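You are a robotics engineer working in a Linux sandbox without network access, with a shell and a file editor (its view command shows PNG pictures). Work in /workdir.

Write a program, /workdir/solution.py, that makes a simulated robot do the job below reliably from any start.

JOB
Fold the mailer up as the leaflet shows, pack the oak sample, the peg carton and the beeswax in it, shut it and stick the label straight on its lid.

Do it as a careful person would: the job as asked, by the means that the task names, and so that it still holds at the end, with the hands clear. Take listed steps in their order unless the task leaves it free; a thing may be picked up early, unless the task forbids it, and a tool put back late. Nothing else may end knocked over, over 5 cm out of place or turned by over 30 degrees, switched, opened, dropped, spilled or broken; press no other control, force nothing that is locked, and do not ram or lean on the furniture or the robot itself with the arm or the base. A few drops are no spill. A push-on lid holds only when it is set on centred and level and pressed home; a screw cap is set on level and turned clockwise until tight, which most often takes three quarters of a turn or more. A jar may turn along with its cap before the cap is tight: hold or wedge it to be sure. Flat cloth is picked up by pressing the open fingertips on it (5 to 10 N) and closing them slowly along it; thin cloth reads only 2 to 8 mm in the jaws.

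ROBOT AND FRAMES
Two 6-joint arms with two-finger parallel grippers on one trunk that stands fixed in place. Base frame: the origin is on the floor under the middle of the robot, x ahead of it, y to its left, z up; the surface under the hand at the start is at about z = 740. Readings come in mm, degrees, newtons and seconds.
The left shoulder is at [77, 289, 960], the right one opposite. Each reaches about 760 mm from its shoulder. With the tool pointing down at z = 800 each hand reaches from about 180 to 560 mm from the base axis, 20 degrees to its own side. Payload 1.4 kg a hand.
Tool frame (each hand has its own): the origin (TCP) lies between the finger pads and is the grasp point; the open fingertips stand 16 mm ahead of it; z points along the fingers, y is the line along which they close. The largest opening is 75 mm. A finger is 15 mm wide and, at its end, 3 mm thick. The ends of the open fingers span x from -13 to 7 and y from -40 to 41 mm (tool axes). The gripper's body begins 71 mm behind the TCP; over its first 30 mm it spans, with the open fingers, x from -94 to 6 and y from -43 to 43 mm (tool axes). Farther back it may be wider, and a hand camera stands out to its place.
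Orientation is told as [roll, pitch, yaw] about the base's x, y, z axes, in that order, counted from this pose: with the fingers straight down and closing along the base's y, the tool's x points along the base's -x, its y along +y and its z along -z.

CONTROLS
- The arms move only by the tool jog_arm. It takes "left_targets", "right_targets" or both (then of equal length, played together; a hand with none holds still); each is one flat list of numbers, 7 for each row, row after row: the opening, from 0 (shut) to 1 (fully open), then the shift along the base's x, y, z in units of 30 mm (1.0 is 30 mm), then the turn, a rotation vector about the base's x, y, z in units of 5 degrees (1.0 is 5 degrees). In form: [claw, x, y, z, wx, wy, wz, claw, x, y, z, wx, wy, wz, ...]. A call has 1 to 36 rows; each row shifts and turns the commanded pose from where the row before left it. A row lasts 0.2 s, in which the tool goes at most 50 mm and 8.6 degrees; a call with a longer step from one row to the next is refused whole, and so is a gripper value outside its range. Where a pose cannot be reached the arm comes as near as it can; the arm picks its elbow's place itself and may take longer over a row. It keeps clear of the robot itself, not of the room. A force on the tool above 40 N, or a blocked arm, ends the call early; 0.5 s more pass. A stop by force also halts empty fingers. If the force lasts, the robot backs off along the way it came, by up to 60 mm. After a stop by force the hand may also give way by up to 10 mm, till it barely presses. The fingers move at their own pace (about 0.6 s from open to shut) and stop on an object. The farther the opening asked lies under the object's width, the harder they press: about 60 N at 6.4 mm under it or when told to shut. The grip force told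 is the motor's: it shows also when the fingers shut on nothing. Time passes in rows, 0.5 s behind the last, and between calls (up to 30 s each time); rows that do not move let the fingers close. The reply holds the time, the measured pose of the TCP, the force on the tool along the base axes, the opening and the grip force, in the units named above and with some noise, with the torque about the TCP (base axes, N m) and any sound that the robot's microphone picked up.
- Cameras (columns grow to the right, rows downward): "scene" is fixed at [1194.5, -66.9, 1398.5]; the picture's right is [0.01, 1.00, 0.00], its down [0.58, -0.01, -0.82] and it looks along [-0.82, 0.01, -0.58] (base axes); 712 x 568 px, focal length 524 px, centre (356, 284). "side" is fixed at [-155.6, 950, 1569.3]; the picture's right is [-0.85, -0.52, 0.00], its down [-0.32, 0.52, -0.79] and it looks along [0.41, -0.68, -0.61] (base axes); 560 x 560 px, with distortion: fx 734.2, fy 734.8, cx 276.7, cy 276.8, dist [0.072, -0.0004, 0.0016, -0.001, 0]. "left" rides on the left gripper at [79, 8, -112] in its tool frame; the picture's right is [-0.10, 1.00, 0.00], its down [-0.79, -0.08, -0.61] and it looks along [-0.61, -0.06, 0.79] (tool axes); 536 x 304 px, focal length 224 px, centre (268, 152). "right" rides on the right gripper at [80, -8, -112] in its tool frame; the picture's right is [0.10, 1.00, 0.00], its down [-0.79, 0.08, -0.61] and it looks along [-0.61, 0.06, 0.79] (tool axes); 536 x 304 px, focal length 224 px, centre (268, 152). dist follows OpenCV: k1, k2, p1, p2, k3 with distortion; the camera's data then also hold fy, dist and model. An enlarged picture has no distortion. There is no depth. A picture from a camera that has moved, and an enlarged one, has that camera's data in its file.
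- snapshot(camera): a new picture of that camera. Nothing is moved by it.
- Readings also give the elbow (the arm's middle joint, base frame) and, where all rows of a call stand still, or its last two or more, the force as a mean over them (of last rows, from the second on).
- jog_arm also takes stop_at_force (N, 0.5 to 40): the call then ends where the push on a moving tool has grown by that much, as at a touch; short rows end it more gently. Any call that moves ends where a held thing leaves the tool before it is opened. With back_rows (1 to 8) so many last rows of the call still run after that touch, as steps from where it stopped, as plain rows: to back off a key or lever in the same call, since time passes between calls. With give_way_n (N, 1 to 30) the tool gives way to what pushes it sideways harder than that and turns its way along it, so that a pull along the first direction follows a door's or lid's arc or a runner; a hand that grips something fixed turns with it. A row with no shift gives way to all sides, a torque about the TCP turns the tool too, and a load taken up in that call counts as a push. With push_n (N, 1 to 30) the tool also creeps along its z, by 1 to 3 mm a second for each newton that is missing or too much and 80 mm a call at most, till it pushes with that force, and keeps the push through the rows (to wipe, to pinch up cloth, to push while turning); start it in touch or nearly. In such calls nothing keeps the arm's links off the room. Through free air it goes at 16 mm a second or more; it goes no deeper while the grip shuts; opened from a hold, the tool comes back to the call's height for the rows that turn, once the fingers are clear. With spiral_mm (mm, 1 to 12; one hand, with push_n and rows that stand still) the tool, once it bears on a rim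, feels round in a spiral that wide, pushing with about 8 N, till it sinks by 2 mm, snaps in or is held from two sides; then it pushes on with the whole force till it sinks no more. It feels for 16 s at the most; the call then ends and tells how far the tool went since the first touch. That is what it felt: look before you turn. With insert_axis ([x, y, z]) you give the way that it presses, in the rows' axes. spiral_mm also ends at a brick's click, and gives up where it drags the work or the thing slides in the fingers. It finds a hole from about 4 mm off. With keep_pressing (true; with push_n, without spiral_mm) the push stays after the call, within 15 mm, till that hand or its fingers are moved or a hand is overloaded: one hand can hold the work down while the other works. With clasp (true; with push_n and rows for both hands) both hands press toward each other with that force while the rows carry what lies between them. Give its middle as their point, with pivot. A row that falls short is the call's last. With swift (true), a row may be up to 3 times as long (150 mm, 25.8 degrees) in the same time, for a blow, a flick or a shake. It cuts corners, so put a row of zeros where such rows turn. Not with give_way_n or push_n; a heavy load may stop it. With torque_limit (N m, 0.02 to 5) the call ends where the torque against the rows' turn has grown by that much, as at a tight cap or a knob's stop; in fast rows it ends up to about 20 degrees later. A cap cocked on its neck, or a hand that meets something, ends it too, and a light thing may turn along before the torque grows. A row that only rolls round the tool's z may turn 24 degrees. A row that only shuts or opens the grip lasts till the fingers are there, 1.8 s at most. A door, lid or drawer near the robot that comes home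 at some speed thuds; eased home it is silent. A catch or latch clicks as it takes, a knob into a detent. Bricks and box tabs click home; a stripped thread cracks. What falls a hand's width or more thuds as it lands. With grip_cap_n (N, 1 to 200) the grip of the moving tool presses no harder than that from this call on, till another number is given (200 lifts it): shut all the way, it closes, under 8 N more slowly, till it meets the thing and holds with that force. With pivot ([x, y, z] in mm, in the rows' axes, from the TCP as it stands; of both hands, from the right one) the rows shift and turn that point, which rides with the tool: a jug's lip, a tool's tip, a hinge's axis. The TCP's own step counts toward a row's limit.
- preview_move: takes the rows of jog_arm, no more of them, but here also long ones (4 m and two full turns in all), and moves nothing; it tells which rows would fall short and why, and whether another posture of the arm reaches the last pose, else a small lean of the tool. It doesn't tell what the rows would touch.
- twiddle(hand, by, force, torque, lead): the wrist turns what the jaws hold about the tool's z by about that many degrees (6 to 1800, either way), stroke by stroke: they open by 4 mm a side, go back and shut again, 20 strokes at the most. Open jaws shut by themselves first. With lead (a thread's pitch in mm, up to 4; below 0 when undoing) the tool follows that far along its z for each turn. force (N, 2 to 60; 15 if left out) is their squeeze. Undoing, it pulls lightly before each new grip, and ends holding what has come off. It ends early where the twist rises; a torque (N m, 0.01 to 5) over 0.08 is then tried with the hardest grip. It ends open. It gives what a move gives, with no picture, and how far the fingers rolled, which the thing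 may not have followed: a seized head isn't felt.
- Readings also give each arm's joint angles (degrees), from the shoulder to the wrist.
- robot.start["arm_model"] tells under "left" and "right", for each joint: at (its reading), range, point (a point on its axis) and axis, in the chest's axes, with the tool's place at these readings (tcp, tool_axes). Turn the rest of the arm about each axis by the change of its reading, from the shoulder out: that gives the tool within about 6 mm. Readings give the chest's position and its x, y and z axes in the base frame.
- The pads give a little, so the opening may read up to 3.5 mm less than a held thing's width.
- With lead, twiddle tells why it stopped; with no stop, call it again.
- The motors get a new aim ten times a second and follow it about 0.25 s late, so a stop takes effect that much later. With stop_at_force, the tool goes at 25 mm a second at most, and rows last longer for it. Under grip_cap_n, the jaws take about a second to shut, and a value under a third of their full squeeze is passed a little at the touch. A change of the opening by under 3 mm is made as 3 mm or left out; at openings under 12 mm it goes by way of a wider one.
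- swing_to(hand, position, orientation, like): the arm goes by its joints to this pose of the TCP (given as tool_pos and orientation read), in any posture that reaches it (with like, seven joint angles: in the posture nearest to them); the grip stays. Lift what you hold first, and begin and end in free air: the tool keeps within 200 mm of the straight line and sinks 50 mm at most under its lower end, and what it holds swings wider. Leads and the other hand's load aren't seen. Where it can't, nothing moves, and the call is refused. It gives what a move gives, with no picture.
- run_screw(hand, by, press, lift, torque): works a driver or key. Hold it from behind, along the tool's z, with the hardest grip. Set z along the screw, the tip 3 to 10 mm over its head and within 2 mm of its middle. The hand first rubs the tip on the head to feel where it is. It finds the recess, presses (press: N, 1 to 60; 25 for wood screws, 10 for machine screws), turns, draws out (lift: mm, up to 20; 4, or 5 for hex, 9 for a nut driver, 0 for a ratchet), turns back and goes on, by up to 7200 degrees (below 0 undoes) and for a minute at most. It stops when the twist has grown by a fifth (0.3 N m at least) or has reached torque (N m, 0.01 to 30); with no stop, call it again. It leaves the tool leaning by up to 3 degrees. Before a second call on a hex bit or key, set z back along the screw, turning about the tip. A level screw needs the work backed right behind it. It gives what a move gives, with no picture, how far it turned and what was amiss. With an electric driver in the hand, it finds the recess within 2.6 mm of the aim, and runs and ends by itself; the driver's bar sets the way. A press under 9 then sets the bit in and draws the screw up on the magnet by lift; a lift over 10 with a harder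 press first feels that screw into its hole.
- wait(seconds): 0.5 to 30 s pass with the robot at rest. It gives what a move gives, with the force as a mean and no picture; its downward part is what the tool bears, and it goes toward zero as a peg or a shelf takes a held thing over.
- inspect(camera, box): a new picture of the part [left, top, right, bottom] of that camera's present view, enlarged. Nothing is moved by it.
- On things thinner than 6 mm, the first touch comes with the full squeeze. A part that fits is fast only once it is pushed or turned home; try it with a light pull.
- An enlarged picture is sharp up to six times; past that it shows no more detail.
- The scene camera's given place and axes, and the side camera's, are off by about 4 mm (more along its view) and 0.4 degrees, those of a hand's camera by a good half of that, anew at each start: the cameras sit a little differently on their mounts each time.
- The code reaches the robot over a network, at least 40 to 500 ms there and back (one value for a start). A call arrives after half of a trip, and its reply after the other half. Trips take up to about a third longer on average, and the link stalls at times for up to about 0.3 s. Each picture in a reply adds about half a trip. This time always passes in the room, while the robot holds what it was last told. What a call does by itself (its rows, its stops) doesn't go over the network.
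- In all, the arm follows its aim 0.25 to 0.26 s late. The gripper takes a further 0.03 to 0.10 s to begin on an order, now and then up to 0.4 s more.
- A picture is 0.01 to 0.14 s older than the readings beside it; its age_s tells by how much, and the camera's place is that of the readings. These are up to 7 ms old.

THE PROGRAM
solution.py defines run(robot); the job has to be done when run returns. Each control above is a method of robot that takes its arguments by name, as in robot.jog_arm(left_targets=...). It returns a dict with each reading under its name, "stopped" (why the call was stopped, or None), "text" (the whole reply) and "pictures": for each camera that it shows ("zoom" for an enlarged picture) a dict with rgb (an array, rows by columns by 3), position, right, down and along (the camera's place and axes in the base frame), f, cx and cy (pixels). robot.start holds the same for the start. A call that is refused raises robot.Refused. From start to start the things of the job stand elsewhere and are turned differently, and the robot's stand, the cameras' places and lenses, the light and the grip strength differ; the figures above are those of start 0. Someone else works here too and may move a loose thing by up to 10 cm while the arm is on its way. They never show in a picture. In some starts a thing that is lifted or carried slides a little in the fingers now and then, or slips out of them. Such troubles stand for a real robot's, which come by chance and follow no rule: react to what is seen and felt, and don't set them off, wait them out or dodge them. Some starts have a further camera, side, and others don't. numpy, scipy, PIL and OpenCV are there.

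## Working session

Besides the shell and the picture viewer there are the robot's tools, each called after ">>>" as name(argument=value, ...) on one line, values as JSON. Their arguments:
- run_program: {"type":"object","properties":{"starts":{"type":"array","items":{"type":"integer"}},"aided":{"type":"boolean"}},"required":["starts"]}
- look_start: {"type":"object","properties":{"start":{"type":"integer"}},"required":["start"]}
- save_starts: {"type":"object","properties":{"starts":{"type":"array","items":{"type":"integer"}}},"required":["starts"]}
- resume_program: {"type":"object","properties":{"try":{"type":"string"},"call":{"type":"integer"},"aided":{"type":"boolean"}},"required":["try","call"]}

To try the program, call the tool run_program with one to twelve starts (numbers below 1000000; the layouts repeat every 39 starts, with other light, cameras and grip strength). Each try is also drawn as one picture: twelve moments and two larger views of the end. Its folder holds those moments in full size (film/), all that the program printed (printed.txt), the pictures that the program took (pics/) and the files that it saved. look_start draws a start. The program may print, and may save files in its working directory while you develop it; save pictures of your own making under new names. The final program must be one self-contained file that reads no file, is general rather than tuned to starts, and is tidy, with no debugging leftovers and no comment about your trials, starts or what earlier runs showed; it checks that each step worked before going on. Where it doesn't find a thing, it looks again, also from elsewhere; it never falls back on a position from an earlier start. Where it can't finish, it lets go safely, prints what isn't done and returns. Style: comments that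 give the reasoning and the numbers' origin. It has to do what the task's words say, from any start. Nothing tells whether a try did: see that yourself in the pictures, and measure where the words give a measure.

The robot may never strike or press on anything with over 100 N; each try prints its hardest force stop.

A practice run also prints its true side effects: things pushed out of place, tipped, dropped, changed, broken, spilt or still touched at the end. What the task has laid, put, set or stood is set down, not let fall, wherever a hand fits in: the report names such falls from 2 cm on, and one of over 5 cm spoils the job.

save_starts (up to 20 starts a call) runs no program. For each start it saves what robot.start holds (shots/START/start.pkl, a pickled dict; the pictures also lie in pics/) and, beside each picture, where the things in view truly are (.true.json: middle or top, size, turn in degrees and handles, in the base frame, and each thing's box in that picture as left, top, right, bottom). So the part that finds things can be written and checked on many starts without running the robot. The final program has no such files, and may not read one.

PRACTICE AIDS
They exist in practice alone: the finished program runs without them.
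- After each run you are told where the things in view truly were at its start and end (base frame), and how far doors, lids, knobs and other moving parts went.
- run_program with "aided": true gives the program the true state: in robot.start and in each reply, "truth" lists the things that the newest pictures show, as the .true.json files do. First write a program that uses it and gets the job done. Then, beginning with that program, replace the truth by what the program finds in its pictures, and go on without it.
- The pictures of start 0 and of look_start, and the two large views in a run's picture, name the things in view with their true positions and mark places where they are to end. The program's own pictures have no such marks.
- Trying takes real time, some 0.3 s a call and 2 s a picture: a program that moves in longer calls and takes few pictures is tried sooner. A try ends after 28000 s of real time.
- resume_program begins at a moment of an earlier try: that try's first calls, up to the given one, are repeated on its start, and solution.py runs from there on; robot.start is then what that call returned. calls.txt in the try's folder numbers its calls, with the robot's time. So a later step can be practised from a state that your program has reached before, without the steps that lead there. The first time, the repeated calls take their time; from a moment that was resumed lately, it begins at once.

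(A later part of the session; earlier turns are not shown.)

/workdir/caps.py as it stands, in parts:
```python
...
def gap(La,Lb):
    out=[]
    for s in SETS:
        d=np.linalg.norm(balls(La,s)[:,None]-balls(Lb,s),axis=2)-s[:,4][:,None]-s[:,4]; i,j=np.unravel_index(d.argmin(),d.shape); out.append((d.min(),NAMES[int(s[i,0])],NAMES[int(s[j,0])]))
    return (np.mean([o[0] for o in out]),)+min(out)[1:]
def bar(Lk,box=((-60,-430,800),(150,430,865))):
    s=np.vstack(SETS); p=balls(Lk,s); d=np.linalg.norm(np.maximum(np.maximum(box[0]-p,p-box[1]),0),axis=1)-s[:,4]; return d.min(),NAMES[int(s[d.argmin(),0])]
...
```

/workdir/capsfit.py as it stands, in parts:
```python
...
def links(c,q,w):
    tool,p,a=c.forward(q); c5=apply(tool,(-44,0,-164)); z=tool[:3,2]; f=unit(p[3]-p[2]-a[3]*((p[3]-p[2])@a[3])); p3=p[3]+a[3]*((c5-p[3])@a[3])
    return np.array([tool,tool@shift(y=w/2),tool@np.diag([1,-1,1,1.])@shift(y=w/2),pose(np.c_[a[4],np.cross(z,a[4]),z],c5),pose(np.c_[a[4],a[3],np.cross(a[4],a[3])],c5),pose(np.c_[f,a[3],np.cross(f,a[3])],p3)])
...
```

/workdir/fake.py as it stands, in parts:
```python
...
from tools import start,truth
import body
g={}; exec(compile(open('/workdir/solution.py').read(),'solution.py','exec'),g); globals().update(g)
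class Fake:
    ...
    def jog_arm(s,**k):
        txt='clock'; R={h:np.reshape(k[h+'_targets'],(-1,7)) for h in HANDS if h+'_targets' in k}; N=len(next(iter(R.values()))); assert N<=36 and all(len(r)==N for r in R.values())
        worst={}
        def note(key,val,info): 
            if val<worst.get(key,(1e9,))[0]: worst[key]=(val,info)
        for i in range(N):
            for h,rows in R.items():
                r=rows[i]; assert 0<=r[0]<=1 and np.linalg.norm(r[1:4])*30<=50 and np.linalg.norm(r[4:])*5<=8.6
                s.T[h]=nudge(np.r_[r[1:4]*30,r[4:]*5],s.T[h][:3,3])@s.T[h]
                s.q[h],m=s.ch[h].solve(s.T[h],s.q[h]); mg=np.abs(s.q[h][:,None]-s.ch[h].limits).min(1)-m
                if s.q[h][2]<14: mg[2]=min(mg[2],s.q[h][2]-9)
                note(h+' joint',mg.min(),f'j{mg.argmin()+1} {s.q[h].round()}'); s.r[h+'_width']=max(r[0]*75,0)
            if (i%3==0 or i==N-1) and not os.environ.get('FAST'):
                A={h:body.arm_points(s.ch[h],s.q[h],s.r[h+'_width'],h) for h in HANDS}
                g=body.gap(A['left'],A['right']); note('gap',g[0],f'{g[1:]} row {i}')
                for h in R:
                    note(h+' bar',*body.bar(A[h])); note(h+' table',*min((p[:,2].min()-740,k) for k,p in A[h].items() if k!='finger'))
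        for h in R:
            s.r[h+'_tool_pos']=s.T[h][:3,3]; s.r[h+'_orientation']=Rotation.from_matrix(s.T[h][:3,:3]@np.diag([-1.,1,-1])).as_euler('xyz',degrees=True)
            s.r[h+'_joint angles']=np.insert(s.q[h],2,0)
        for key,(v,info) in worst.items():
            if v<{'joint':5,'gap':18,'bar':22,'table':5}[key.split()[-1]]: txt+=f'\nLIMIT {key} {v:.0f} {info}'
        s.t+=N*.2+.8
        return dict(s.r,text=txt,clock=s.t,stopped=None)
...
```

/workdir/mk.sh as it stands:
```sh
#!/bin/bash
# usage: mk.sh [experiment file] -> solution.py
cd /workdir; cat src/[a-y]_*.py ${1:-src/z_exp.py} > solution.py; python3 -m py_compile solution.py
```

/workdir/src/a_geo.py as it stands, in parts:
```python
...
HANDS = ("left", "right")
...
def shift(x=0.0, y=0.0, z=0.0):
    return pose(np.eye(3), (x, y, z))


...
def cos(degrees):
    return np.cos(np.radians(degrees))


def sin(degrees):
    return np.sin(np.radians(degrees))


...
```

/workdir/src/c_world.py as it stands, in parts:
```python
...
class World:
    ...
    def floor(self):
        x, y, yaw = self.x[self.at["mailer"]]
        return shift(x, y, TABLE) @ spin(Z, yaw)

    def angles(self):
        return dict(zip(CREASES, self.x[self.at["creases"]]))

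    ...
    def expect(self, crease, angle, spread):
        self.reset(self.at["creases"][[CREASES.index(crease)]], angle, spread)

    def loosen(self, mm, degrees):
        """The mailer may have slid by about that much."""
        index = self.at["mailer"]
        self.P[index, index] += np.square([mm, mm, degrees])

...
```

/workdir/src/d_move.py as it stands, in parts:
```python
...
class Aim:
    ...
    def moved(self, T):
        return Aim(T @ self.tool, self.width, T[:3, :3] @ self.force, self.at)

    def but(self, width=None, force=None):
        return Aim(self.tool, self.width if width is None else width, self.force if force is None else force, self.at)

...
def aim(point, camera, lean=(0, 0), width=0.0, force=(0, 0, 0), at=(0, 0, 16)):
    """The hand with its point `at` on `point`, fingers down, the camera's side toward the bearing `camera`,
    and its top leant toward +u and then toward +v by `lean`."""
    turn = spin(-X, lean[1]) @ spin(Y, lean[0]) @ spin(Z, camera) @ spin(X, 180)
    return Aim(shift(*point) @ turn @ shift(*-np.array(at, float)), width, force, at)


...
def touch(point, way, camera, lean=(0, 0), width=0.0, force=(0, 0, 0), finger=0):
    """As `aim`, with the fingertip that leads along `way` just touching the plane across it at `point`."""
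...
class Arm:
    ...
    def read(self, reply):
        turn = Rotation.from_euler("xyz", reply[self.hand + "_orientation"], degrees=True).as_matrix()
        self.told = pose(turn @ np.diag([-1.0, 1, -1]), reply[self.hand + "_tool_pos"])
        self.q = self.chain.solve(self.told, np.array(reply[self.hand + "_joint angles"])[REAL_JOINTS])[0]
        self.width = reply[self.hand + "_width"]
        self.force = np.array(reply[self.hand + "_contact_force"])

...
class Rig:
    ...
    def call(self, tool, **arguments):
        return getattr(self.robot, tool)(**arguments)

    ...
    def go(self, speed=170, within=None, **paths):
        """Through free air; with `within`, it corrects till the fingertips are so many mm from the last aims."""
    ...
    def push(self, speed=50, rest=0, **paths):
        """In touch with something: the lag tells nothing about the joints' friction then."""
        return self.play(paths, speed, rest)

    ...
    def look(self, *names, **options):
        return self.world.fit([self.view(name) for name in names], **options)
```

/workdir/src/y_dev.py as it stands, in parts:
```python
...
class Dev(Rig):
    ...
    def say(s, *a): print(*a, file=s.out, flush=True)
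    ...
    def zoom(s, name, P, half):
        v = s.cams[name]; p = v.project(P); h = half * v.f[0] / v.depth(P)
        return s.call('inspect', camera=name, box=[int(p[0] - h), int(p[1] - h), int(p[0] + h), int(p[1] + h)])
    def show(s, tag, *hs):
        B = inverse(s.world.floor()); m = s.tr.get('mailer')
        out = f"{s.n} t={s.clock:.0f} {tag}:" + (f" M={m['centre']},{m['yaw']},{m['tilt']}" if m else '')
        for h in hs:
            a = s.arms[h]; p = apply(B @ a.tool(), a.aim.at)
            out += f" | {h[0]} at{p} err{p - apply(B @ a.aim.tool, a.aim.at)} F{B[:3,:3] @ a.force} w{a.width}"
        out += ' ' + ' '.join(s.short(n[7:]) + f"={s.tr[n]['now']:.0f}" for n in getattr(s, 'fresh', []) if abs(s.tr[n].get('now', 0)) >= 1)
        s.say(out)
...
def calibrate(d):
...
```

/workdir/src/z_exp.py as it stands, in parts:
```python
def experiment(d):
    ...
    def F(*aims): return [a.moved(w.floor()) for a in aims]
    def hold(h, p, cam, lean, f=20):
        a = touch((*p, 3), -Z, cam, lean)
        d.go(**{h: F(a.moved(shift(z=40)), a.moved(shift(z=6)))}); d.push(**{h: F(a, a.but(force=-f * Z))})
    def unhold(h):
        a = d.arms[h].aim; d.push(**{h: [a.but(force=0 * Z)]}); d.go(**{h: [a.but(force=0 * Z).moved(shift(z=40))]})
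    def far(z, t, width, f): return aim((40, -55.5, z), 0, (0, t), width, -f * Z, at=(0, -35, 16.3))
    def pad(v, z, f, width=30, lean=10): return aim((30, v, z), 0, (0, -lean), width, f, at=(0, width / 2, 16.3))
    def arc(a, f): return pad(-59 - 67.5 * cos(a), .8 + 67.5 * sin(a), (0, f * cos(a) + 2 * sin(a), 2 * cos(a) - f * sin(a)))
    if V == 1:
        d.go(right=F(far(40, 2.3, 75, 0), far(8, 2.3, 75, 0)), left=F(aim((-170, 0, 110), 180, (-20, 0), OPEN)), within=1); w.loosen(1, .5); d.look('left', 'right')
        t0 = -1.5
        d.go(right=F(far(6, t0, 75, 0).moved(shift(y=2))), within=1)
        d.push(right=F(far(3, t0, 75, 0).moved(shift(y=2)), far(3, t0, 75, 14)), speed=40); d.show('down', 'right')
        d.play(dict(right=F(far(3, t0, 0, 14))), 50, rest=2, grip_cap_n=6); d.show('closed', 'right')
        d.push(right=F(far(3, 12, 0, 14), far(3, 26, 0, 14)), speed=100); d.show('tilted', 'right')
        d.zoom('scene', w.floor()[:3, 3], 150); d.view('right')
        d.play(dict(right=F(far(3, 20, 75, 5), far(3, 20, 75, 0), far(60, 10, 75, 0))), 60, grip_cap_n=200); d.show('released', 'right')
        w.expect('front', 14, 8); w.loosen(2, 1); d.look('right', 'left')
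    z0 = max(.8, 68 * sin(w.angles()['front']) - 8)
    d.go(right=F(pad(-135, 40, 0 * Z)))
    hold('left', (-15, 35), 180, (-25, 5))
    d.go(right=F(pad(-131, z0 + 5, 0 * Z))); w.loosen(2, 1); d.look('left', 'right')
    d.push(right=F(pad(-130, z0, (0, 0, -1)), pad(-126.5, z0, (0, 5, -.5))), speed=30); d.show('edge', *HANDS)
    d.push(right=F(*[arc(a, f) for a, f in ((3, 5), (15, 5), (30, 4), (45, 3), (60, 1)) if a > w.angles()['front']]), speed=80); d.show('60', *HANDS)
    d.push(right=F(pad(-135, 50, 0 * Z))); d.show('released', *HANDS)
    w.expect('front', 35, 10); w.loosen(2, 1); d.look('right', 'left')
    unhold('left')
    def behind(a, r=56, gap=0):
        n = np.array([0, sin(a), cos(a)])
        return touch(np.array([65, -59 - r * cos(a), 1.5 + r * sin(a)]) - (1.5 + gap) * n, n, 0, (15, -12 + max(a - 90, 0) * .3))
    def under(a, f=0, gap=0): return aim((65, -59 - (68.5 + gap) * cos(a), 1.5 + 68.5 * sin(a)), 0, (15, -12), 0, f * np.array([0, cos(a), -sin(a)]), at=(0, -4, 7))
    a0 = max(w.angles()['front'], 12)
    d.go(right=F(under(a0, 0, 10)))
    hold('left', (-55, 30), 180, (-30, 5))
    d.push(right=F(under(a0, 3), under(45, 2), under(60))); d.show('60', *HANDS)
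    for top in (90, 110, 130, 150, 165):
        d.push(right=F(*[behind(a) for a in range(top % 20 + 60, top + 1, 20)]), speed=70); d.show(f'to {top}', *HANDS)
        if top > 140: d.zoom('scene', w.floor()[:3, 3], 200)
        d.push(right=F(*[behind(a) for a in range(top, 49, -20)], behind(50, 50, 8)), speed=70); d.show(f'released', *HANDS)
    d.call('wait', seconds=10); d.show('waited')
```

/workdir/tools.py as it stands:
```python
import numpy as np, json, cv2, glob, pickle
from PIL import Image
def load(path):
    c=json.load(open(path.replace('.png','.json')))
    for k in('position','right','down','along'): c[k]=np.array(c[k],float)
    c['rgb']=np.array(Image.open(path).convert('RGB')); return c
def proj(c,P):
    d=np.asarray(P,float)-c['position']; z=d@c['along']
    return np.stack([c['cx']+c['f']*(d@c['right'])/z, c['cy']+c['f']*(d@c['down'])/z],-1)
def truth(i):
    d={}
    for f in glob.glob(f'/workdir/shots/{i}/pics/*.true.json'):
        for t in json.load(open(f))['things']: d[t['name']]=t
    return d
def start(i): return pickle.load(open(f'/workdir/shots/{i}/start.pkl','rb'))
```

```bash
cd /workdir; python3 - <<'E'
s=open('fake.py').read()
s=s.replace("import body\n","import body,caps\n")
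old=s[s.index("                A={h:body.arm_points"):s.index("        for h in R:\n            s.r[h+'_tool_pos']")]
s=s.replace(old,"""                A={h:caps.links(s.ch[h],s.q[h],s.r[h+'_width']) for h in HANDS}
                g=caps.gap(A['left'],A['right']); note('gap',g[0],f'{g[1:]} row {i}')
                for h in R: note(h+' bar',*caps.bar(A[h]))
""")
s=s.replace("if (i%3==0 or i==N-1) and not os.environ.get('FAST'):","if True:").replace("'gap':18,'bar':22","'gap':25,'bar':20")
open('fake.py','w').write(s)
s=open('old/exp_hinge.py').read()
a=s.index("    if V == 1:"); b=s.index("    z0 = max(")
s=s[:a]+s[b:]
s=s.replace("aim((30, v, z), 0, (0, -lean), width, f, at=(0, width / 2, 16.3))","aim((55, v, z), 0, (L, -lean), width, np.array(f) - X * f[1] * .25, at=(7 * (L > 0), width / 2, 16.3))")
s=s.replace("    def F(","    L = [0, 10, 5][V]\n    def F(")
s=s.replace("hold('left', (-15, 35), 180, (-25, 5))","hold('left', (-50, 30), 180, (-30, 5))").replace("    unhold('left')\n    def behind","    def behind").replace("    hold('left', (-55, 30), 180, (-30, 5))\n","")
s=s.replace("(15, -12 + max","(22, -10 + max").replace("0, (15, -12), 0","0, (22, -10), 0").replace("[65,","[70,").replace("(65,","(70,")
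open('src/z_exp.py','w').write(s)
E
./mk.sh; V=0 python3 fake.py 25;  V=1 python3 fake.py 25
```

```text
start 25 cpu 1.0 38 t=59 waited: M=[405.0, -4.0
   13 ["gap 17 ('finger', 'w4') row 3"] < 19 t=16 edge
   20 ["gap 17 ('fore', 'w4') row 7"] < 20 t=18 60
   21 ["gap 21 ('fore', 'w4') row 0"] < 21 t=20 released
start 25 cpu 1.0 38 t=59 waited: M=[405.0, -4.0
   13 ["gap 24 ('finger', 'palm') row 5"] < 19 t=16 edge
```

```bash
cd /workdir; sed -i 's/L = \[0, 10, 5\]/L = [10, 15, 5]/' src/z_exp.py; ./mk.sh
```

```text
(no output)
```

>>> run_program(starts=[25,64], aided=true)

```text
start 25: the program ran to its end; ended at 70 s after 38 calls; force stops 0; side effects: care box is still touched; picture: runs/018_start25/film.png
truly, at the start (base frame, mm): mailer middle [405.0, -4.0, 741.0], turned -104.0 degrees; oak sample middle [526.0, 335.0, 748.0], turned -73.0 degrees; mailer inside top [409.0, -5.0, 743.0], turned -104.0 degrees; peg carton middle [276.0, 287.0, 748.0], turned -89.0 degrees; beeswax middle [357.0, 331.0, 748.0], turned -154.0 degrees; label middle [263.0, -355.0, 815.0], turned -83.0 degrees; label feeder middle [296.0, -351.0, 777.0], turned -83.0 degrees; mailer left front ear middle [344.0, 131.0, 741.0], turned to -0.0 degrees (shut 90.0, open 0.0); mailer left inner wall middle [455.0, 193.0, 741.0], turned to 0.0 degrees (shut 90.0, open 0.0); mailer left wall top middle [446.0, 157.0, 741.0], turned to 0.0 degrees (shut 90.0, open 0.0); mailer left outer wall middle [436.0, 120.0, 741.0], turned to -0.0 degrees (shut 90.0, open 0.0); mailer right inner wall middle [355.0, -201.0, 741.0], turned to 0.0 degrees (shut 90.0, open 0.0); mailer right wall top middle [364.0, -165.0, 741.0], turned to 0.0 degrees (shut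 90.0, open 0.0); mailer front wall middle [314.0, 19.0, 741.0], turned to 0.0 degrees (shut 90.0, open 0.0); mailer left back ear middle [523.0, 86.0, 741.0], turned to 0.0 degrees (shut 90.0, open 0.0); mailer right outer wall middle [373.0, -128.0, 741.0], turned to -0.0 degrees (shut 90.0, open 0.0)
truly, at the end (base frame, mm): mailer middle [407.0, -5.0, 741.0], turned -103.0 degrees; oak sample middle [526.0, 335.0, 748.0], turned -73.0 degrees; mailer inside top [411.0, -6.0, 743.0], turned -103.0 degrees; peg carton middle [276.0, 287.0, 748.0], turned -89.0 degrees; beeswax middle [357.0, 331.0, 748.0], turned -154.0 degrees; label middle [263.0, -355.0, 815.0], turned -83.0 degrees; mailer right front ear middle [291.0, -97.0, 742.0], turned to 0.0 degrees (shut 90.0, open 0.0); mailer left outer wall middle [436.0, 120.0, 742.0], turned to 0.0 degrees (shut 90.0, open 0.0); mailer left back ear middle [523.0, 88.0, 742.0], turned to 0.0 degrees (shut 90.0, open 0.0); mailer front wall middle [316.0, 16.0, 742.0], turned to 0.8 degrees (shut 90.0, open 0.0); mailer back wall middle [498.0, -26.0, 742.0], turned to 0.0 degrees (shut 90.0, open 0.0); mailer left wall top middle [444.0, 157.0, 742.0], turned to -0.0 degrees (shut 90.0, open 0.0); mailer right outer wall middle [378.0, -129.0, 742.0], turned to 0.0 degrees (shut 90.0, open 0.0); mailer left front ear middle [343.0, 129.0, 742.0], turned to 0.0 degrees (shut 90.0, open 0.0); mailer left inner wall middle [453.0, 193.0, 742.0], turned to -0.0 degrees (shut 90.0, open 0.0); mailer left lid wing middle [612.0, 58.0, 742.0], turned to 0.0 degrees (shut 90.0, open 0.0)
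truly, parts that move: mailer left front ear turns from 90 (shut) to 0 (open) degrees: -0 at the start, -0 to -0 on the way, 0 at the end; mailer left inner wall turns from 90 (shut) to 0 (open) degrees: 0 at the start, 0 to 0 on the way, -0 at the end; mailer left wall top turns from 90 (shut) to 0 (open) degrees: 0 at the start, 0 to 0 on the way, -0 at the end; mailer left outer wall turns from 90 (shut) to 0 (open) degrees: -0 at the start, -0 to -0 on the way, 0 at the end; mailer right inner wall turns from 90 (shut) to 0 (open) degrees: 0 at the start, 0 to 0 on the way, -0 at the end; mailer right wall top turns from 90 (shut) to 0 (open) degrees: 0 at the start, 0 to 0 on the way, -0 at the end; mailer front wall turns from 90 (shut) to 0 (open) degrees: 0 at the start, 0 to 0.8 on the way, 0.8 at the end; mailer left back ear turns from 90 (shut) to 0 (open) degrees: 0 at the start, 0 to 0 on the way, 0 at the end

start 64: the program ran to its end; ended at 61 s after 38 calls; force stops 0; side effects: care box is still touched; picture: runs/018_start64/film.png
truly, at the start (base frame, mm): mailer middle [405.0, -4.0, 741.0], turned -104.0 degrees; oak sample middle [526.0, 335.0, 748.0], turned -73.0 degrees; mailer inside top [409.0, -5.0, 743.0], turned -104.0 degrees; peg carton middle [276.0, 287.0, 748.0], turned -89.0 degrees; beeswax middle [357.0, 331.0, 748.0], turned -154.0 degrees; label middle [263.0, -355.0, 815.0], turned -83.0 degrees; label feeder middle [296.0, -351.0, 777.0], turned -83.0 degrees; mailer left front ear middle [344.0, 131.0, 741.0], turned to -0.0 degrees (shut 90.0, open 0.0); mailer left inner wall middle [455.0, 193.0, 741.0], turned to 0.0 degrees (shut 90.0, open 0.0); mailer left wall top middle [446.0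, 157.0, 741.0], turned to 0.0 degrees (shut 90.0, open 0.0); mailer left outer wall middle [436.0, 120.0, 741.0], turned to -0.0 degrees (shut 90.0, open 0.0); mailer right inner wall middle [355.0, -201.0, 741.0], turned to 0.0 degrees (shut 90.0, open 0.0); mailer front wall middle [314.0, 19.0, 741.0], turned to 0.0 degrees (shut 90.0, open 0.0); mailer right wall top middle [364.0, -165.0, 741.0], turned to 0.0 degrees (shut 90.0, open 0.0); mailer left back ear middle [523.0, 86.0, 741.0], turned to 0.0 degrees (shut 90.0, open 0.0); mailer right outer wall middle [373.0, -128.0, 741.0], turned to -0.0 degrees (shut 90.0, open 0.0)
truly, at the end (base frame, mm): mailer middle [407.0, -5.0, 741.0], turned -103.0 degrees; oak sample middle [526.0, 335.0, 748.0], turned -73.0 degrees; mailer inside top [411.0, -6.0, 743.0], turned -103.0 degrees; peg carton middle [276.0, 287.0, 748.0], turned -89.0 degrees; beeswax middle [357.0, 331.0, 748.0], turned -154.0 degrees; label middle [263.0, -355.0, 815.0], turned -83.0 degrees; mailer right front ear middle [291.0, -97.0, 742.0], turned to 0.0 degrees (shut 90.0, open 0.0); mailer left outer wall middle [436.0, 120.0, 742.0], turned to 0.0 degrees (shut 90.0, open 0.0); mailer left back ear middle [523.0, 88.0, 742.0], turned to 0.0 degrees (shut 90.0, open 0.0); mailer front wall middle [316.0, 16.0, 742.0], turned to 0.6 degrees (shut 90.0, open 0.0); mailer back wall middle [498.0, -26.0, 742.0], turned to 0.0 degrees (shut 90.0, open 0.0); mailer left wall top middle [444.0, 157.0, 742.0], turned to -0.0 degrees (shut 90.0, open 0.0); mailer right outer wall middle [378.0, -129.0, 742.0], turned to 0.0 degrees (shut 90.0, open 0.0); mailer left front ear middle [343.0, 130.0, 742.0], turned to 0.0 degrees (shut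 90.0, open 0.0); mailer right wall top middle [369.0, -166.0, 742.0], turned to -0.0 degrees (shut 90.0, open 0.0); mailer left inner wall middle [453.0, 193.0, 742.0], turned to -0.0 degrees (shut 90.0, open 0.0)
truly, parts that move: mailer left front ear turns from 90 (shut) to 0 (open) degrees: -0 at the start, -0 to -0 on the way, 0 at the end; mailer left inner wall turns from 90 (shut) to 0 (open) degrees: 0 at the start, 0 to 0 on the way, -0 at the end; mailer left wall top turns from 90 (shut) to 0 (open) degrees: 0 at the start, 0 to 0 on the way, -0 at the end; mailer left outer wall turns from 90 (shut) to 0 (open) degrees: -0 at the start, -0 to -0 on the way, 0 at the end; mailer right inner wall turns from 90 (shut) to 0 (open) degrees: 0 at the start, 0 to 0 on the way, -0 at the end; mailer front wall turns from 90 (shut) to 0 (open) degrees: 0 at the start, 0 to 0.6 on the way, 0.6 at the end; mailer right wall top turns from 90 (shut) to 0 (open) degrees: 0 at the start, 0 to 0 on the way, -0 at the end; mailer left back ear turns from 90 (shut) to 0 (open) degrees: 0 at the start, 0 to 0 on the way, 0 at the end
```

```bash
cd /workdir; for k in 25 64; do tail -n +9 runs/018_start$k/log.txt | sed 's/| l at[^|]*//' | cut -c1-200; echo; done
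```

```text
   look 18 ('left', 'right') 249/297 mailer [ 405.5   -3.9 -104. ] d [ 0.5  0.1 -0. ] 
19 t=23 edge: M=[406.0, -4.0, 741.0],-104.0,0 | r at[  54.2 -122.3    0.9] err[-0.8  4.2  0.1] F[ 8.3 -9.5  2.7] w30.6 
20 t=25 60: M=[407.0, -5.0, 741.0],-103.0,0 | r at[ 47.6 -78.7  64. ] err[-7.4 14.1  4.8] F[-1.9  0.1 -2.4] w30.3 
21 t=27 released: M=[407.0, -5.0, 741.0],-103.0,0 | r at[  53.5 -132.    51.8] err[-1.5  3.   1.8] F[-4.3  1.6 -1.3] w30.3 
   look 23 ('right', 'left') 138/314 mailer [ 407.    -3.2 -103.3] d [1.5 0.7 0.7] fr=27
25 t=32 60: M=[407.0, -5.0, 741.0],-103.0,0 | r at[ 71.9 -92.7  59.7] err[ 1.9  0.5 -1.1] F[-1.7  0.4 -2. ] w0.0 
26 t=33 to 90: M=[407.0, -5.0, 741.0],-103.0,0 | r at[ 72.1 -64.9  56.1] err[ 2.1  0.6 -1.4] F[ 3.1 -1.7  0.3] w0.0 
27 t=35 released: M=[407.0, -5.0, 741.0],-103.0,0 | r at[  70.3 -101.8   30.9] err[0.3 0.7 0.6] F[0.3 1.2 4.2] w0.0 
28 t=37 to 110: M=[407.0, -5.0, 741.0],-103.0,0 | r at[ 71.5 -46.6  55.8] err[ 1.5 -0.4 -0.7] F[ 5.6 -6.2  1. ] w0.0 
29 t=40 released: M=[407.0, -5.0, 741.0],-103.0,0 | r at[  71.3 -102.    30.9] err[1.3 0.5 0.6] F[0.2 1.1 2.4] w0.0 
30 t=42 to 130: M=[407.0, -5.0, 741.0],-103.0,0 | r at[ 71.5 -27.9  48.2] err[ 1.5  0.4 -0.5] F[ 4.7 -4.8  0.3] w0.0 
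31 t=45 released: M=[407.0, -5.0, 741.0],-103.0,0 | r at[  70.8 -102.    31.4] err[0.8 0.5 1.1] F[-0.7  1.3  1.7] w0.0 
32 t=48 to 150: M=[407.0, -5.0, 741.0],-103.0,0 | r at[ 71.8 -13.5  35.7] err[1.8 0.3 0.6] F[ 3.  -3.4 -0.8] w0.0 
34 t=52 released: M=[407.0, -5.0, 741.0],-103.0,0 | r at[  71.4 -103.3   30.1] err[ 1.4 -0.8 -0.2] F[ 3.  -0.   2.9] w0.0 
35 t=55 to 165: M=[407.0, -5.0, 741.0],-103.0,0 | r at[71.7 -6.8 22.1] err[ 1.7 -0.3  0.2] F[ 4.  -7.4  1. ] w0.0 
37 t=59 released: M=[407.0, -5.0, 741.0],-103.0,0 | r at[  70.  -102.2   31. ] err[-0.   0.3  0.7] F[-0.1  0.9  2.6] w0.0 
38 t=70 waited: M=[407.0, -5.0, 741.0],-103.0,0 

   look 18 ('left', 'right') 269/334 mailer [ 405.5   -4.2 -103.9] d [ 0.5 -0.2  0.1] 
19 t=18 edge: M=[406.0, -4.0, 741.0],-103.0,0 | r at[  54.7 -121.8    1.4] err[-0.3  4.7  0.6] F[ 6.1 -8.8  1.1] w30.7 
20 t=21 60: M=[407.0, -5.0, 741.0],-103.0,0 | r at[ 46.  -78.4  63.3] err[-9.  14.4  4. ] F[-0.5 -1.4 -3.2] w30.2 
21 t=22 released: M=[407.0, -5.0, 741.0],-103.0,0 | r at[  54.3 -133.9   51.1] err[-0.7  1.1  1.1] F[-2.8  1.  -0.9] w30.2 
   look 23 ('right', 'left') 158/329 mailer [ 407.4   -3.  -103.2] d [2.  1.2 0.7] fr=36
25 t=25 60: M=[407.0, -5.0, 741.0],-103.0,0 | r at[ 68.1 -92.7  61.8] err[-1.9  0.5  1. ] F[-0.7 -0.6 -3.6] w0.0 
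26 t=26 to 90: M=[407.0, -5.0, 741.0],-103.0,0 | r at[ 68.7 -65.2  58.5] err[-1.3  0.2  1. ] F[ 3.2 -2.8  1. ] w0.0 
27 t=28 released: M=[407.0, -5.0, 741.0],-103.0,0 | r at[  72.  -103.9   29.1] err[ 2.  -1.3 -1.1] F[-0.2  0.3  4.1] w0.0 
28 t=30 to 110: M=[407.0, -5.0, 741.0],-103.0,0 | r at[ 68.2 -46.   58.3] err[-1.8  0.3  1.9] F[ 3.3 -4.1 -0.2] w0.0 
29 t=32 released: M=[407.0, -5.0, 741.0],-103.0,0 | r at[  71.5 -103.3   29.5] err[ 1.5 -0.8 -0.7] F[0.4 1.2 2.4] w0.0 
30 t=35 to 130: M=[407.0, -5.0, 741.0],-103.0,0 | r at[ 68.9 -28.1  49.8] err[-1.1  0.2  1.1] F[ 4.9 -7.1  1.4] w0.0 
31 t=37 released: M=[407.0, -5.0, 741.0],-103.0,0 | r at[  71.9 -104.2   29.1] err[ 1.9 -1.6 -1.2] F[-2.2  1.   1.6] w0.0 
32 t=40 to 150: M=[407.0, -5.0, 741.0],-103.0,0 | r at[ 68.9 -14.   37. ] err[-1.1 -0.2  1.8] F[ 2.1 -4.5  1.4] w0.0 
34 t=43 released: M=[407.0, -5.0, 741.0],-103.0,0 | r at[  70.3 -102.4   28.2] err[ 0.3  0.2 -2. ] F[1.  0.7 1.6] w0.0 
35 t=46 to 165: M=[407.0, -5.0, 741.0],-103.0,0 | r at[68.1 -6.4 22.4] err[-1.9  0.1  0.5] F[ 3.6 -5.9  0.9] w0.0 
37 t=50 released: M=[407.0, -5.0, 741.0],-103.0,0 | r at[  72.2 -103.    29.1] err[ 2.2 -0.5 -1.1] F[0.4 0.6 3.8] w0.0 
38 t=60 waited: M=[407.0, -5.0, 741.0],-103.0,0 
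```

```bash
cd /workdir; cat > src/z_exp.py <<'E'
def experiment(d):
    w = d.world; calibrate(d)
    N = int(os.environ.get('V') or os.getcwd().split('start')[-1]); V = N // 39
    def F(*aims): return [a.moved(w.floor()) for a in aims]
    def hold(h, p, cam, lean, f=20):
        a = touch((*p, 3), -Z, cam, lean)
        d.go(**{h: F(a.moved(shift(z=40)), a.moved(shift(z=6)))}); d.push(**{h: F(a, a.but(force=-f * Z))})
    def pad(v, z, f, width=30, lean=10): return aim((68, v, z), 0, (0, -lean), width, np.array(f) - X * f[1] * .2, at=(0, width / 2, 16.3))
    def arc(a, f): return pad(-59 - 67.5 * cos(a), -7 + 67.5 * sin(a), (0, f * cos(a) + 2 * sin(a), 2 * cos(a) - f * sin(a)), lean=0)
    d.go(right=F(pad(-135, 40, 0 * Z, lean=0)))
    hold('left', (-55, 35), 180, (-35, 5), 20)
    if N % 39 == 25:
        for f in (2, 3, 4, 5, 6):
          for lean in (0, 8):
            z0 = 4.5 * sin(lean)
            d.go(right=F(pad(-131, 5, 0 * Z, 40, lean)), within=1); w.loosen(1, .5); d.look('left', 'right')
            d.push(right=F(pad(-130.5, z0, (0, 0, -1), 40, lean)), speed=30); d.show(f'-- f{f} lean{lean} table', 'right')
            if V == 0: d.push(right=F(pad(-126.5, z0, (0, f, -.5), 32, lean)), speed=30, rest=1)
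            else: d.push(right=F(pad(-130.5, z0, (0, 0, 0), 40, lean), pad(-126.5, z0, (0, f, 0), 32, lean)), speed=30, rest=1)
            d.show('edge', 'right')
            d.push(right=F(pad(-126.2, z0 + 8, (0, f, 1.5), 32, lean)), speed=40); d.show('lift', 'right'); d.say('      angle', d.tr['mailer front wall']['now'])
            d.push(right=F(pad(-135, z0 + 8, 0 * Z, 40, lean)), speed=60)
        return
    d.go(right=F(pad(-133, -7, 0 * Z, lean=0)))
    d.push(right=F(*[arc(a, f) for a, f in ((0, 5), (3, 5), (15, 5), (30, 4), (45, 3), (55, 2))]), speed=80); d.show('55', 'right')
    d.push(right=F(pad(-125, 50, 0 * Z, lean=0))); d.show('released', 'right')
    w.expect('front', d.tr['mailer front wall']['now'], 3); w.loosen(2, 1); d.look('right', 'left')
    def behind(a, r=56, gap=0):
        n = np.array([0, sin(a), cos(a)])
        return touch(np.array([70, -59 - r * cos(a), 1.5 + r * sin(a)]) - (1.5 + gap) * n, n, 0, (15, -3 + max(a - 90, 0) * .1))
    def under(a, f=0, gap=0): return aim((70, -59 - (68.5 + gap) * cos(a), 1.5 + 68.5 * sin(a)), 0, (10, -3), 0, f * np.array([0, cos(a), -sin(a)]), at=(0, -4, 7))
    a0 = max(w.angles()['front'], 12)
    d.go(right=F(under(a0, 0, 10)))
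    d.push(right=F(under(a0, 3), under(45, 2), under(60))); d.show('60', 'right')
    for top in (90, 110, 130, 150, 165):
        d.push(right=F(*[behind(a) for a in range(top % 20 + 60, top + 1, 20)]), speed=70); d.show(f'to {top}', 'right')
        if top > 140: d.zoom('scene', w.floor()[:3, 3], 200)
        d.push(right=F(*[behind(a) for a in range(top, 49, -20)], behind(50, 50, 8)), speed=70); d.show(f'released', 'right')
    d.call('wait', seconds=10); d.show('waited')
E
./mk.sh; V=25 python3 fake.py 25 | head -5;  V=19 python3 fake.py 19
```

```text
start 25 cpu 1.0 84 t=70 lift: M=[405.0, -4.0, 
   13 ["gap 3 ('finger', 'w4') row 4"] < 19 t=16 -- f2 lean0 table
   14 ["gap 25 ('finger', 'w4') row 0"] < 19 t=16 -- f2 lean0 table
   34 ["gap 25 ('palm', 'finger') row 0"] < 34 t=28 edge
   48 ["gap 21 ('palm', 'finger') row 1"] < 48 t=40 edge
start 19 cpu 1.0 35 t=58 waited: M=[357.0, 22.0
   13 ["gap 11 ('finger', 'w4') row 4"] < 17 t=18 55
   17 ["gap 17 ('palm', 'finger') row 0"] < 17 t=18 55
   21 ['right bar 7 finger'] < 22 t=22 60
```

```bash
cd /workdir; sed -i "s/hold('left', (-55, 35), 180, (-35, 5), 20)/hold('left', (-40, 35), 270, (-22, 0), 20)/; s/(10, -3), 0, f/(8, 2), 0, f/" src/z_exp.py; ./mk.sh; V=25 python3 fake.py 25 | head -5;  V=19 python3 fake.py 19
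```

```text
start 25 cpu 1.0 84 t=72 lift: M=[405.0, -4.0, 
   13 ["gap 3 ('finger', 'w4') row 4"] < 19 t=18 -- f2 lean0 table
   14 ["gap 22 ('palm', 'w4') row 0"] < 19 t=18 -- f2 lean0 table
start 19 cpu 1.1 35 t=60 waited: M=[357.0, 22.0
   13 ["gap 11 ('finger', 'w4') row 4"] < 17 t=19 55
   21 ['right bar 14 finger'] < 22 t=24 60
```

```bash
cd /workdir; sed -i "s/d.go(right=F(pad(-135, 40, 0 \* Z, lean=0)))/d.go(right=F(pad(-135, 40, 0 * Z, lean=0).moved(shift(50))))/; s/d.go(right=F(pad(-133, -7, 0 \* Z, lean=0)))/d.go(right=F(pad(-135, 20, 0 * Z, lean=0), pad(-133, -7, 0 * Z, lean=0)))/" src/z_exp.py; ./mk.sh; V=25 python3 fake.py 25 | head -5;  V=19 python3 fake.py 19
```

```text
start 25 cpu 1.0 84 t=72 lift: M=[405.0, -4.0, 
start 19 cpu 1.1 35 t=60 waited: M=[357.0, 22.0
   21 ['right bar 14 finger'] < 22 t=24 60
```

>>> run_program(starts=[19,25,64], aided=true)

```text
start 19: the program ran to its end; ended at 72 s after 35 calls; force stops 0; side effects: care box is still touched; picture: runs/019_start19/film.png
truly, at the start (base frame, mm): mailer middle [357.0, 22.0, 741.0], turned -91.0 degrees; oak sample middle [588.0, 232.0, 748.0], turned -49.0 degrees; mailer inside top [361.0, 22.0, 743.0], turned -91.0 degrees; peg carton middle [557.0, 414.0, 748.0], turned -111.0 degrees; beeswax middle [407.0, 340.0, 748.0], turned -162.0 degrees; label middle [553.0, -295.0, 815.0], turned -82.0 degrees; mailer right front ear middle [263.0, -93.0, 741.0], turned to -0.0 degrees (shut 90.0, open 0.0); mailer front wall middle [263.0, 23.0, 741.0], turned to -0.0 degrees (shut 90.0, open 0.0); mailer right outer wall middle [355.0, -106.0, 741.0], turned to -0.0 degrees (shut 90.0, open 0.0); mailer right wall top middle [355.0, -144.0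, 741.0], turned to 0.0 degrees (shut 90.0, open 0.0); mailer right inner wall middle [354.0, -181.0, 741.0], turned to 0.0 degrees (shut 90.0, open 0.0); mailer right back ear middle [447.0, -95.0, 741.0], turned to 0.0 degrees (shut 90.0, open 0.0); mailer back wall middle [450.0, 21.0, 741.0], turned to -0.0 degrees (shut 90.0, open 0.0); mailer left front ear middle [266.0, 139.0, 741.0], turned to -0.0 degrees (shut 90.0, open 0.0); mailer left outer wall middle [358.0, 150.0, 741.0], turned to -0.0 degrees (shut 90.0, open 0.0); mailer left wall top middle [358.0, 188.0, 741.0], turned to 0.0 degrees (shut 90.0, open 0.0)
truly, at the end (base frame, mm): mailer middle [359.0, 21.0, 741.0], turned -89.0 degrees; oak sample middle [588.0, 232.0, 748.0], turned -49.0 degrees; mailer inside top [363.0, 21.0, 743.0], turned -89.0 degrees; peg carton middle [557.0, 414.0, 748.0], turned -111.0 degrees; beeswax middle [407.0, 340.0, 748.0], turned -162.0 degrees; label middle [553.0, -295.0, 815.0], turned -82.0 degrees; mailer right front ear middle [269.0, -96.0, 742.0], turned to 0.2 degrees (shut 90.0, open 0.0); mailer back wall middle [453.0, 23.0, 742.0], turned to 0.0 degrees (shut 90.0, open 0.0); mailer front wall middle [266.0, 20.0, 741.0], turned to -0.0 degrees (shut 90.0, open 0.0); mailer left outer wall middle [358.0, 149.0, 742.0], turned to 0.0 degrees (shut 90.0, open 0.0); mailer left back ear middle [450.0, 139.0, 742.0], turned to 0.0 degrees (shut 90.0, open 0.0); mailer left wall top middle [357.0, 187.0, 742.0], turned to -0.0 degrees (shut 90.0, open 0.0); mailer right outer wall middle [361.0, -107.0, 742.0], turned to 0.0 degrees (shut 90.0, open 0.0); mailer left front ear middle [266.0, 137.0, 742.0], turned to 0.2 degrees (shut 90.0, open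 0.0); mailer right wall top middle [362.0, -144.0, 742.0], turned to -0.0 degrees (shut 90.0, open 0.0); mailer lid middle [545.0, 24.0, 742.0], turned to -0.0 degrees (shut 90.0, open 0.0)
truly, parts that move: mailer right front ear turns from 90 (shut) to 0 (open) degrees: -0 at the start, -0 to 0.2 on the way, 0.2 at the end; mailer front wall turns from 90 (shut) to 0 (open) degrees: -0 at the start, -0.1 to -0 on the way, -0 at the end; mailer right outer wall turns from 90 (shut) to 0 (open) degrees: -0 at the start, -0 to 0.1 on the way, 0 at the end; mailer right wall top turns from 90 (shut) to 0 (open) degrees: 0 at the start, 0 to 0 on the way, -0 at the end; mailer right inner wall turns from 90 (shut) to 0 (open) degrees: 0 at the start, 0 to 0 on the way, -0 at the end; mailer right back ear turns from 90 (shut) to 0 (open) degrees: 0 at the start, 0 to 0 on the way, 0 at the end; mailer back wall turns from 90 (shut) to 0 (open) degrees: -0 at the start, -0 to -0 on the way, 0 at the end; mailer left front ear turns from 90 (shut) to 0 (open) degrees: -0 at the start, -0 to 0.3 on the way, 0.2 at the end

start 25: the program ran to its end; ended at 117 s after 103 calls; force stops 0; side effects: care box is still touched; picture: runs/019_start25/film.png
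truly, at the start (base frame, mm): mailer middle [405.0, -4.0, 741.0], turned -104.0 degrees; oak sample middle [526.0, 335.0, 748.0], turned -73.0 degrees; mailer inside top [409.0, -5.0, 743.0], turned -104.0 degrees; peg carton middle [276.0, 287.0, 748.0], turned -89.0 degrees; beeswax middle [357.0, 331.0, 748.0], turned -154.0 degrees; label middle [263.0, -355.0, 815.0], turned -83.0 degrees; label feeder middle [296.0, -351.0, 777.0], turned -83.0 degrees; mailer left front ear middle [344.0, 131.0, 741.0], turned to -0.0 degrees (shut 90.0, open 0.0); mailer left inner wall middle [455.0, 193.0, 741.0], turned to 0.0 degrees (shut 90.0, open 0.0); mailer left wall top middle [446.0, 157.0, 741.0], turned to 0.0 degrees (shut 90.0, open 0.0); mailer left outer wall middle [436.0, 120.0, 741.0], turned to -0.0 degrees (shut 90.0, open 0.0); mailer right inner wall middle [355.0, -201.0, 741.0], turned to 0.0 degrees (shut 90.0, open 0.0); mailer right wall top middle [364.0, -165.0, 741.0], turned to 0.0 degrees (shut 90.0, open 0.0); mailer front wall middle [314.0, 19.0, 741.0], turned to 0.0 degrees (shut 90.0, open 0.0); mailer left back ear middle [523.0, 86.0, 741.0], turned to 0.0 degrees (shut 90.0, open 0.0); mailer right outer wall middle [373.0, -128.0, 741.0], turned to -0.0 degrees (shut 90.0, open 0.0)
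truly, at the end (base frame, mm): mailer middle [410.0, -5.0, 741.0], turned -101.0 degrees; oak sample middle [526.0, 335.0, 748.0], turned -73.0 degrees; mailer inside top [414.0, -6.0, 743.0], turned -101.0 degrees; peg carton middle [276.0, 287.0, 748.0], turned -89.0 degrees; beeswax middle [357.0, 331.0, 748.0], turned -154.0 degrees; label middle [263.0, -355.0, 815.0], turned -83.0 degrees; mailer right front ear middle [297.0, -101.0, 742.0], turned to 0.0 degrees (shut 90.0, open 0.0); mailer front wall middle [319.0, 13.0, 742.0], turned to 0.7 degrees (shut 90.0, open 0.0); mailer back wall middle [502.0, -24.0, 742.0], turned to 0.0 degrees (shut 90.0, open 0.0); mailer left outer wall middle [436.0, 120.0, 742.0], turned to 0.0 degrees (shut 90.0, open 0.0); mailer left back ear middle [524.0, 90.0, 742.0], turned to 0.0 degrees (shut 90.0, open 0.0); mailer left wall top middle [443.0, 157.0, 742.0], turned to -0.0 degrees (shut 90.0, open 0.0); mailer right outer wall middle [385.0, -131.0, 742.0], turned to 0.0 degrees (shut 90.0, open 0.0); mailer left front ear middle [343.0, 127.0, 742.0], turned to 0.0 degrees (shut 90.0, open 0.0); mailer right wall top middle [377.0, -168.0, 742.0], turned to 0.0 degrees (shut 90.0, open 0.0); mailer lid middle [592.0, -42.0, 742.0], turned to -0.0 degrees (shut 90.0, open 0.0)
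truly, parts that move: mailer left front ear turns from 90 (shut) to 0 (open) degrees: -0 at the start, -0 to -0 on the way, 0 at the end; mailer left inner wall turns from 90 (shut) to 0 (open) degrees: 0 at the start, 0 to 0 on the way, 0 at the end; mailer left wall top turns from 90 (shut) to 0 (open) degrees: 0 at the start, 0 to 0 on the way, -0 at the end; mailer left outer wall turns from 90 (shut) to 0 (open) degrees: -0 at the start, -0 to -0 on the way, 0 at the end; mailer right inner wall turns from 90 (shut) to 0 (open) degrees: 0 at the start, 0 to 0 on the way, -0 at the end; mailer right wall top turns from 90 (shut) to 0 (open) degrees: 0 at the start, 0 to 0 on the way, 0 at the end; mailer front wall turns from 90 (shut) to 0 (open) degrees: 0 at the start, 0 to 4.3 on the way, 0.7 at the end; mailer left back ear turns from 90 (shut) to 0 (open) degrees: 0 at the start, 0 to 0 on the way, 0 at the end

start 64: the program ran to its end; ended at 87 s after 95 calls; force stops 0; side effects: care box is still touched; picture: runs/019_start64/film.png
truly, at the start (base frame, mm): mailer middle [405.0, -4.0, 741.0], turned -104.0 degrees; oak sample middle [526.0, 335.0, 748.0], turned -73.0 degrees; mailer inside top [409.0, -5.0, 743.0], turned -104.0 degrees; peg carton middle [276.0, 287.0, 748.0], turned -89.0 degrees; beeswax middle [357.0, 331.0, 748.0], turned -154.0 degrees; label middle [263.0, -355.0, 815.0], turned -83.0 degrees; label feeder middle [296.0, -351.0, 777.0], turned -83.0 degrees; mailer left front ear middle [344.0, 131.0, 741.0], turned to -0.0 degrees (shut 90.0, open 0.0); mailer left inner wall middle [455.0, 193.0, 741.0], turned to 0.0 degrees (shut 90.0, open 0.0); mailer left wall top middle [446.0,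 157.0, 741.0], turned to 0.0 degrees (shut 90.0, open 0.0); mailer left outer wall middle [436.0, 120.0, 741.0], turned to -0.0 degrees (shut 90.0, open 0.0); mailer right inner wall middle [355.0, -201.0, 741.0], turned to 0.0 degrees (shut 90.0, open 0.0); mailer front wall middle [314.0, 19.0, 741.0], turned to 0.0 degrees (shut 90.0, open 0.0); mailer right wall top middle [364.0, -165.0, 741.0], turned to 0.0 degrees (shut 90.0, open 0.0); mailer left back ear middle [523.0, 86.0, 741.0], turned to 0.0 degrees (shut 90.0, open 0.0); mailer right outer wall middle [373.0, -128.0, 741.0], turned to -0.0 degrees (shut 90.0, open 0.0)
truly, at the end (base frame, mm): mailer middle [405.0, -4.0, 741.0], turned -104.0 degrees; oak sample middle [526.0, 335.0, 748.0], turned -73.0 degrees; mailer inside top [409.0, -5.0, 743.0], turned -104.0 degrees; peg carton middle [276.0, 287.0, 748.0], turned -89.0 degrees; beeswax middle [357.0, 331.0, 748.0], turned -154.0 degrees; label middle [263.0, -355.0, 815.0], turned -83.0 degrees; mailer right front ear middle [287.0, -94.0, 742.0], turned to 0.0 degrees (shut 90.0, open 0.0); mailer front wall middle [315.0, 19.0, 742.0], turned to 0.5 degrees (shut 90.0, open 0.0); mailer back wall middle [496.0, -27.0, 741.0], turned to 0.0 degrees (shut 90.0, open 0.0); mailer left outer wall middle [436.0, 120.0, 741.0], turned to 0.0 degrees (shut 90.0, open 0.0); mailer left back ear middle [523.0, 86.0, 741.0], turned to 0.0 degrees (shut 90.0, open 0.0); mailer left wall top middle [445.0, 157.0, 742.0], turned to -0.0 degrees (shut 90.0, open 0.0); mailer right outer wall middle [374.0, -128.0, 742.0], turned to 0.0 degrees (shut 90.0, open 0.0); mailer left front ear middle [344.0, 131.0, 742.0], turned to 0.0 degrees (shut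 90.0, open 0.0); mailer right wall top middle [365.0, -165.0, 742.0], turned to -0.0 degrees (shut 90.0, open 0.0); mailer lid middle [585.0, -49.0, 741.0], turned to -0.0 degrees (shut 90.0, open 0.0)
truly, parts that move: mailer left front ear turns from 90 (shut) to 0 (open) degrees: -0 at the start, -0 to -0 on the way, 0 at the end; mailer left inner wall turns from 90 (shut) to 0 (open) degrees: 0 at the start, 0 to 0 on the way, 0 at the end; mailer left wall top turns from 90 (shut) to 0 (open) degrees: 0 at the start, 0 to 0 on the way, -0 at the end; mailer left outer wall turns from 90 (shut) to 0 (open) degrees: -0 at the start, -0 to -0 on the way, 0 at the end; mailer right inner wall turns from 90 (shut) to 0 (open) degrees: 0 at the start, 0 to 0 on the way, -0 at the end; mailer front wall turns from 90 (shut) to 0 (open) degrees: 0 at the start, 0 to 5.8 on the way, 0.5 at the end; mailer right wall top turns from 90 (shut) to 0 (open) degrees: 0 at the start, 0 to 0 on the way, -0 at the end; mailer left back ear turns from 90 (shut) to 0 (open) degrees: 0 at the start, 0 to 0 on the way, 0 at the end
```

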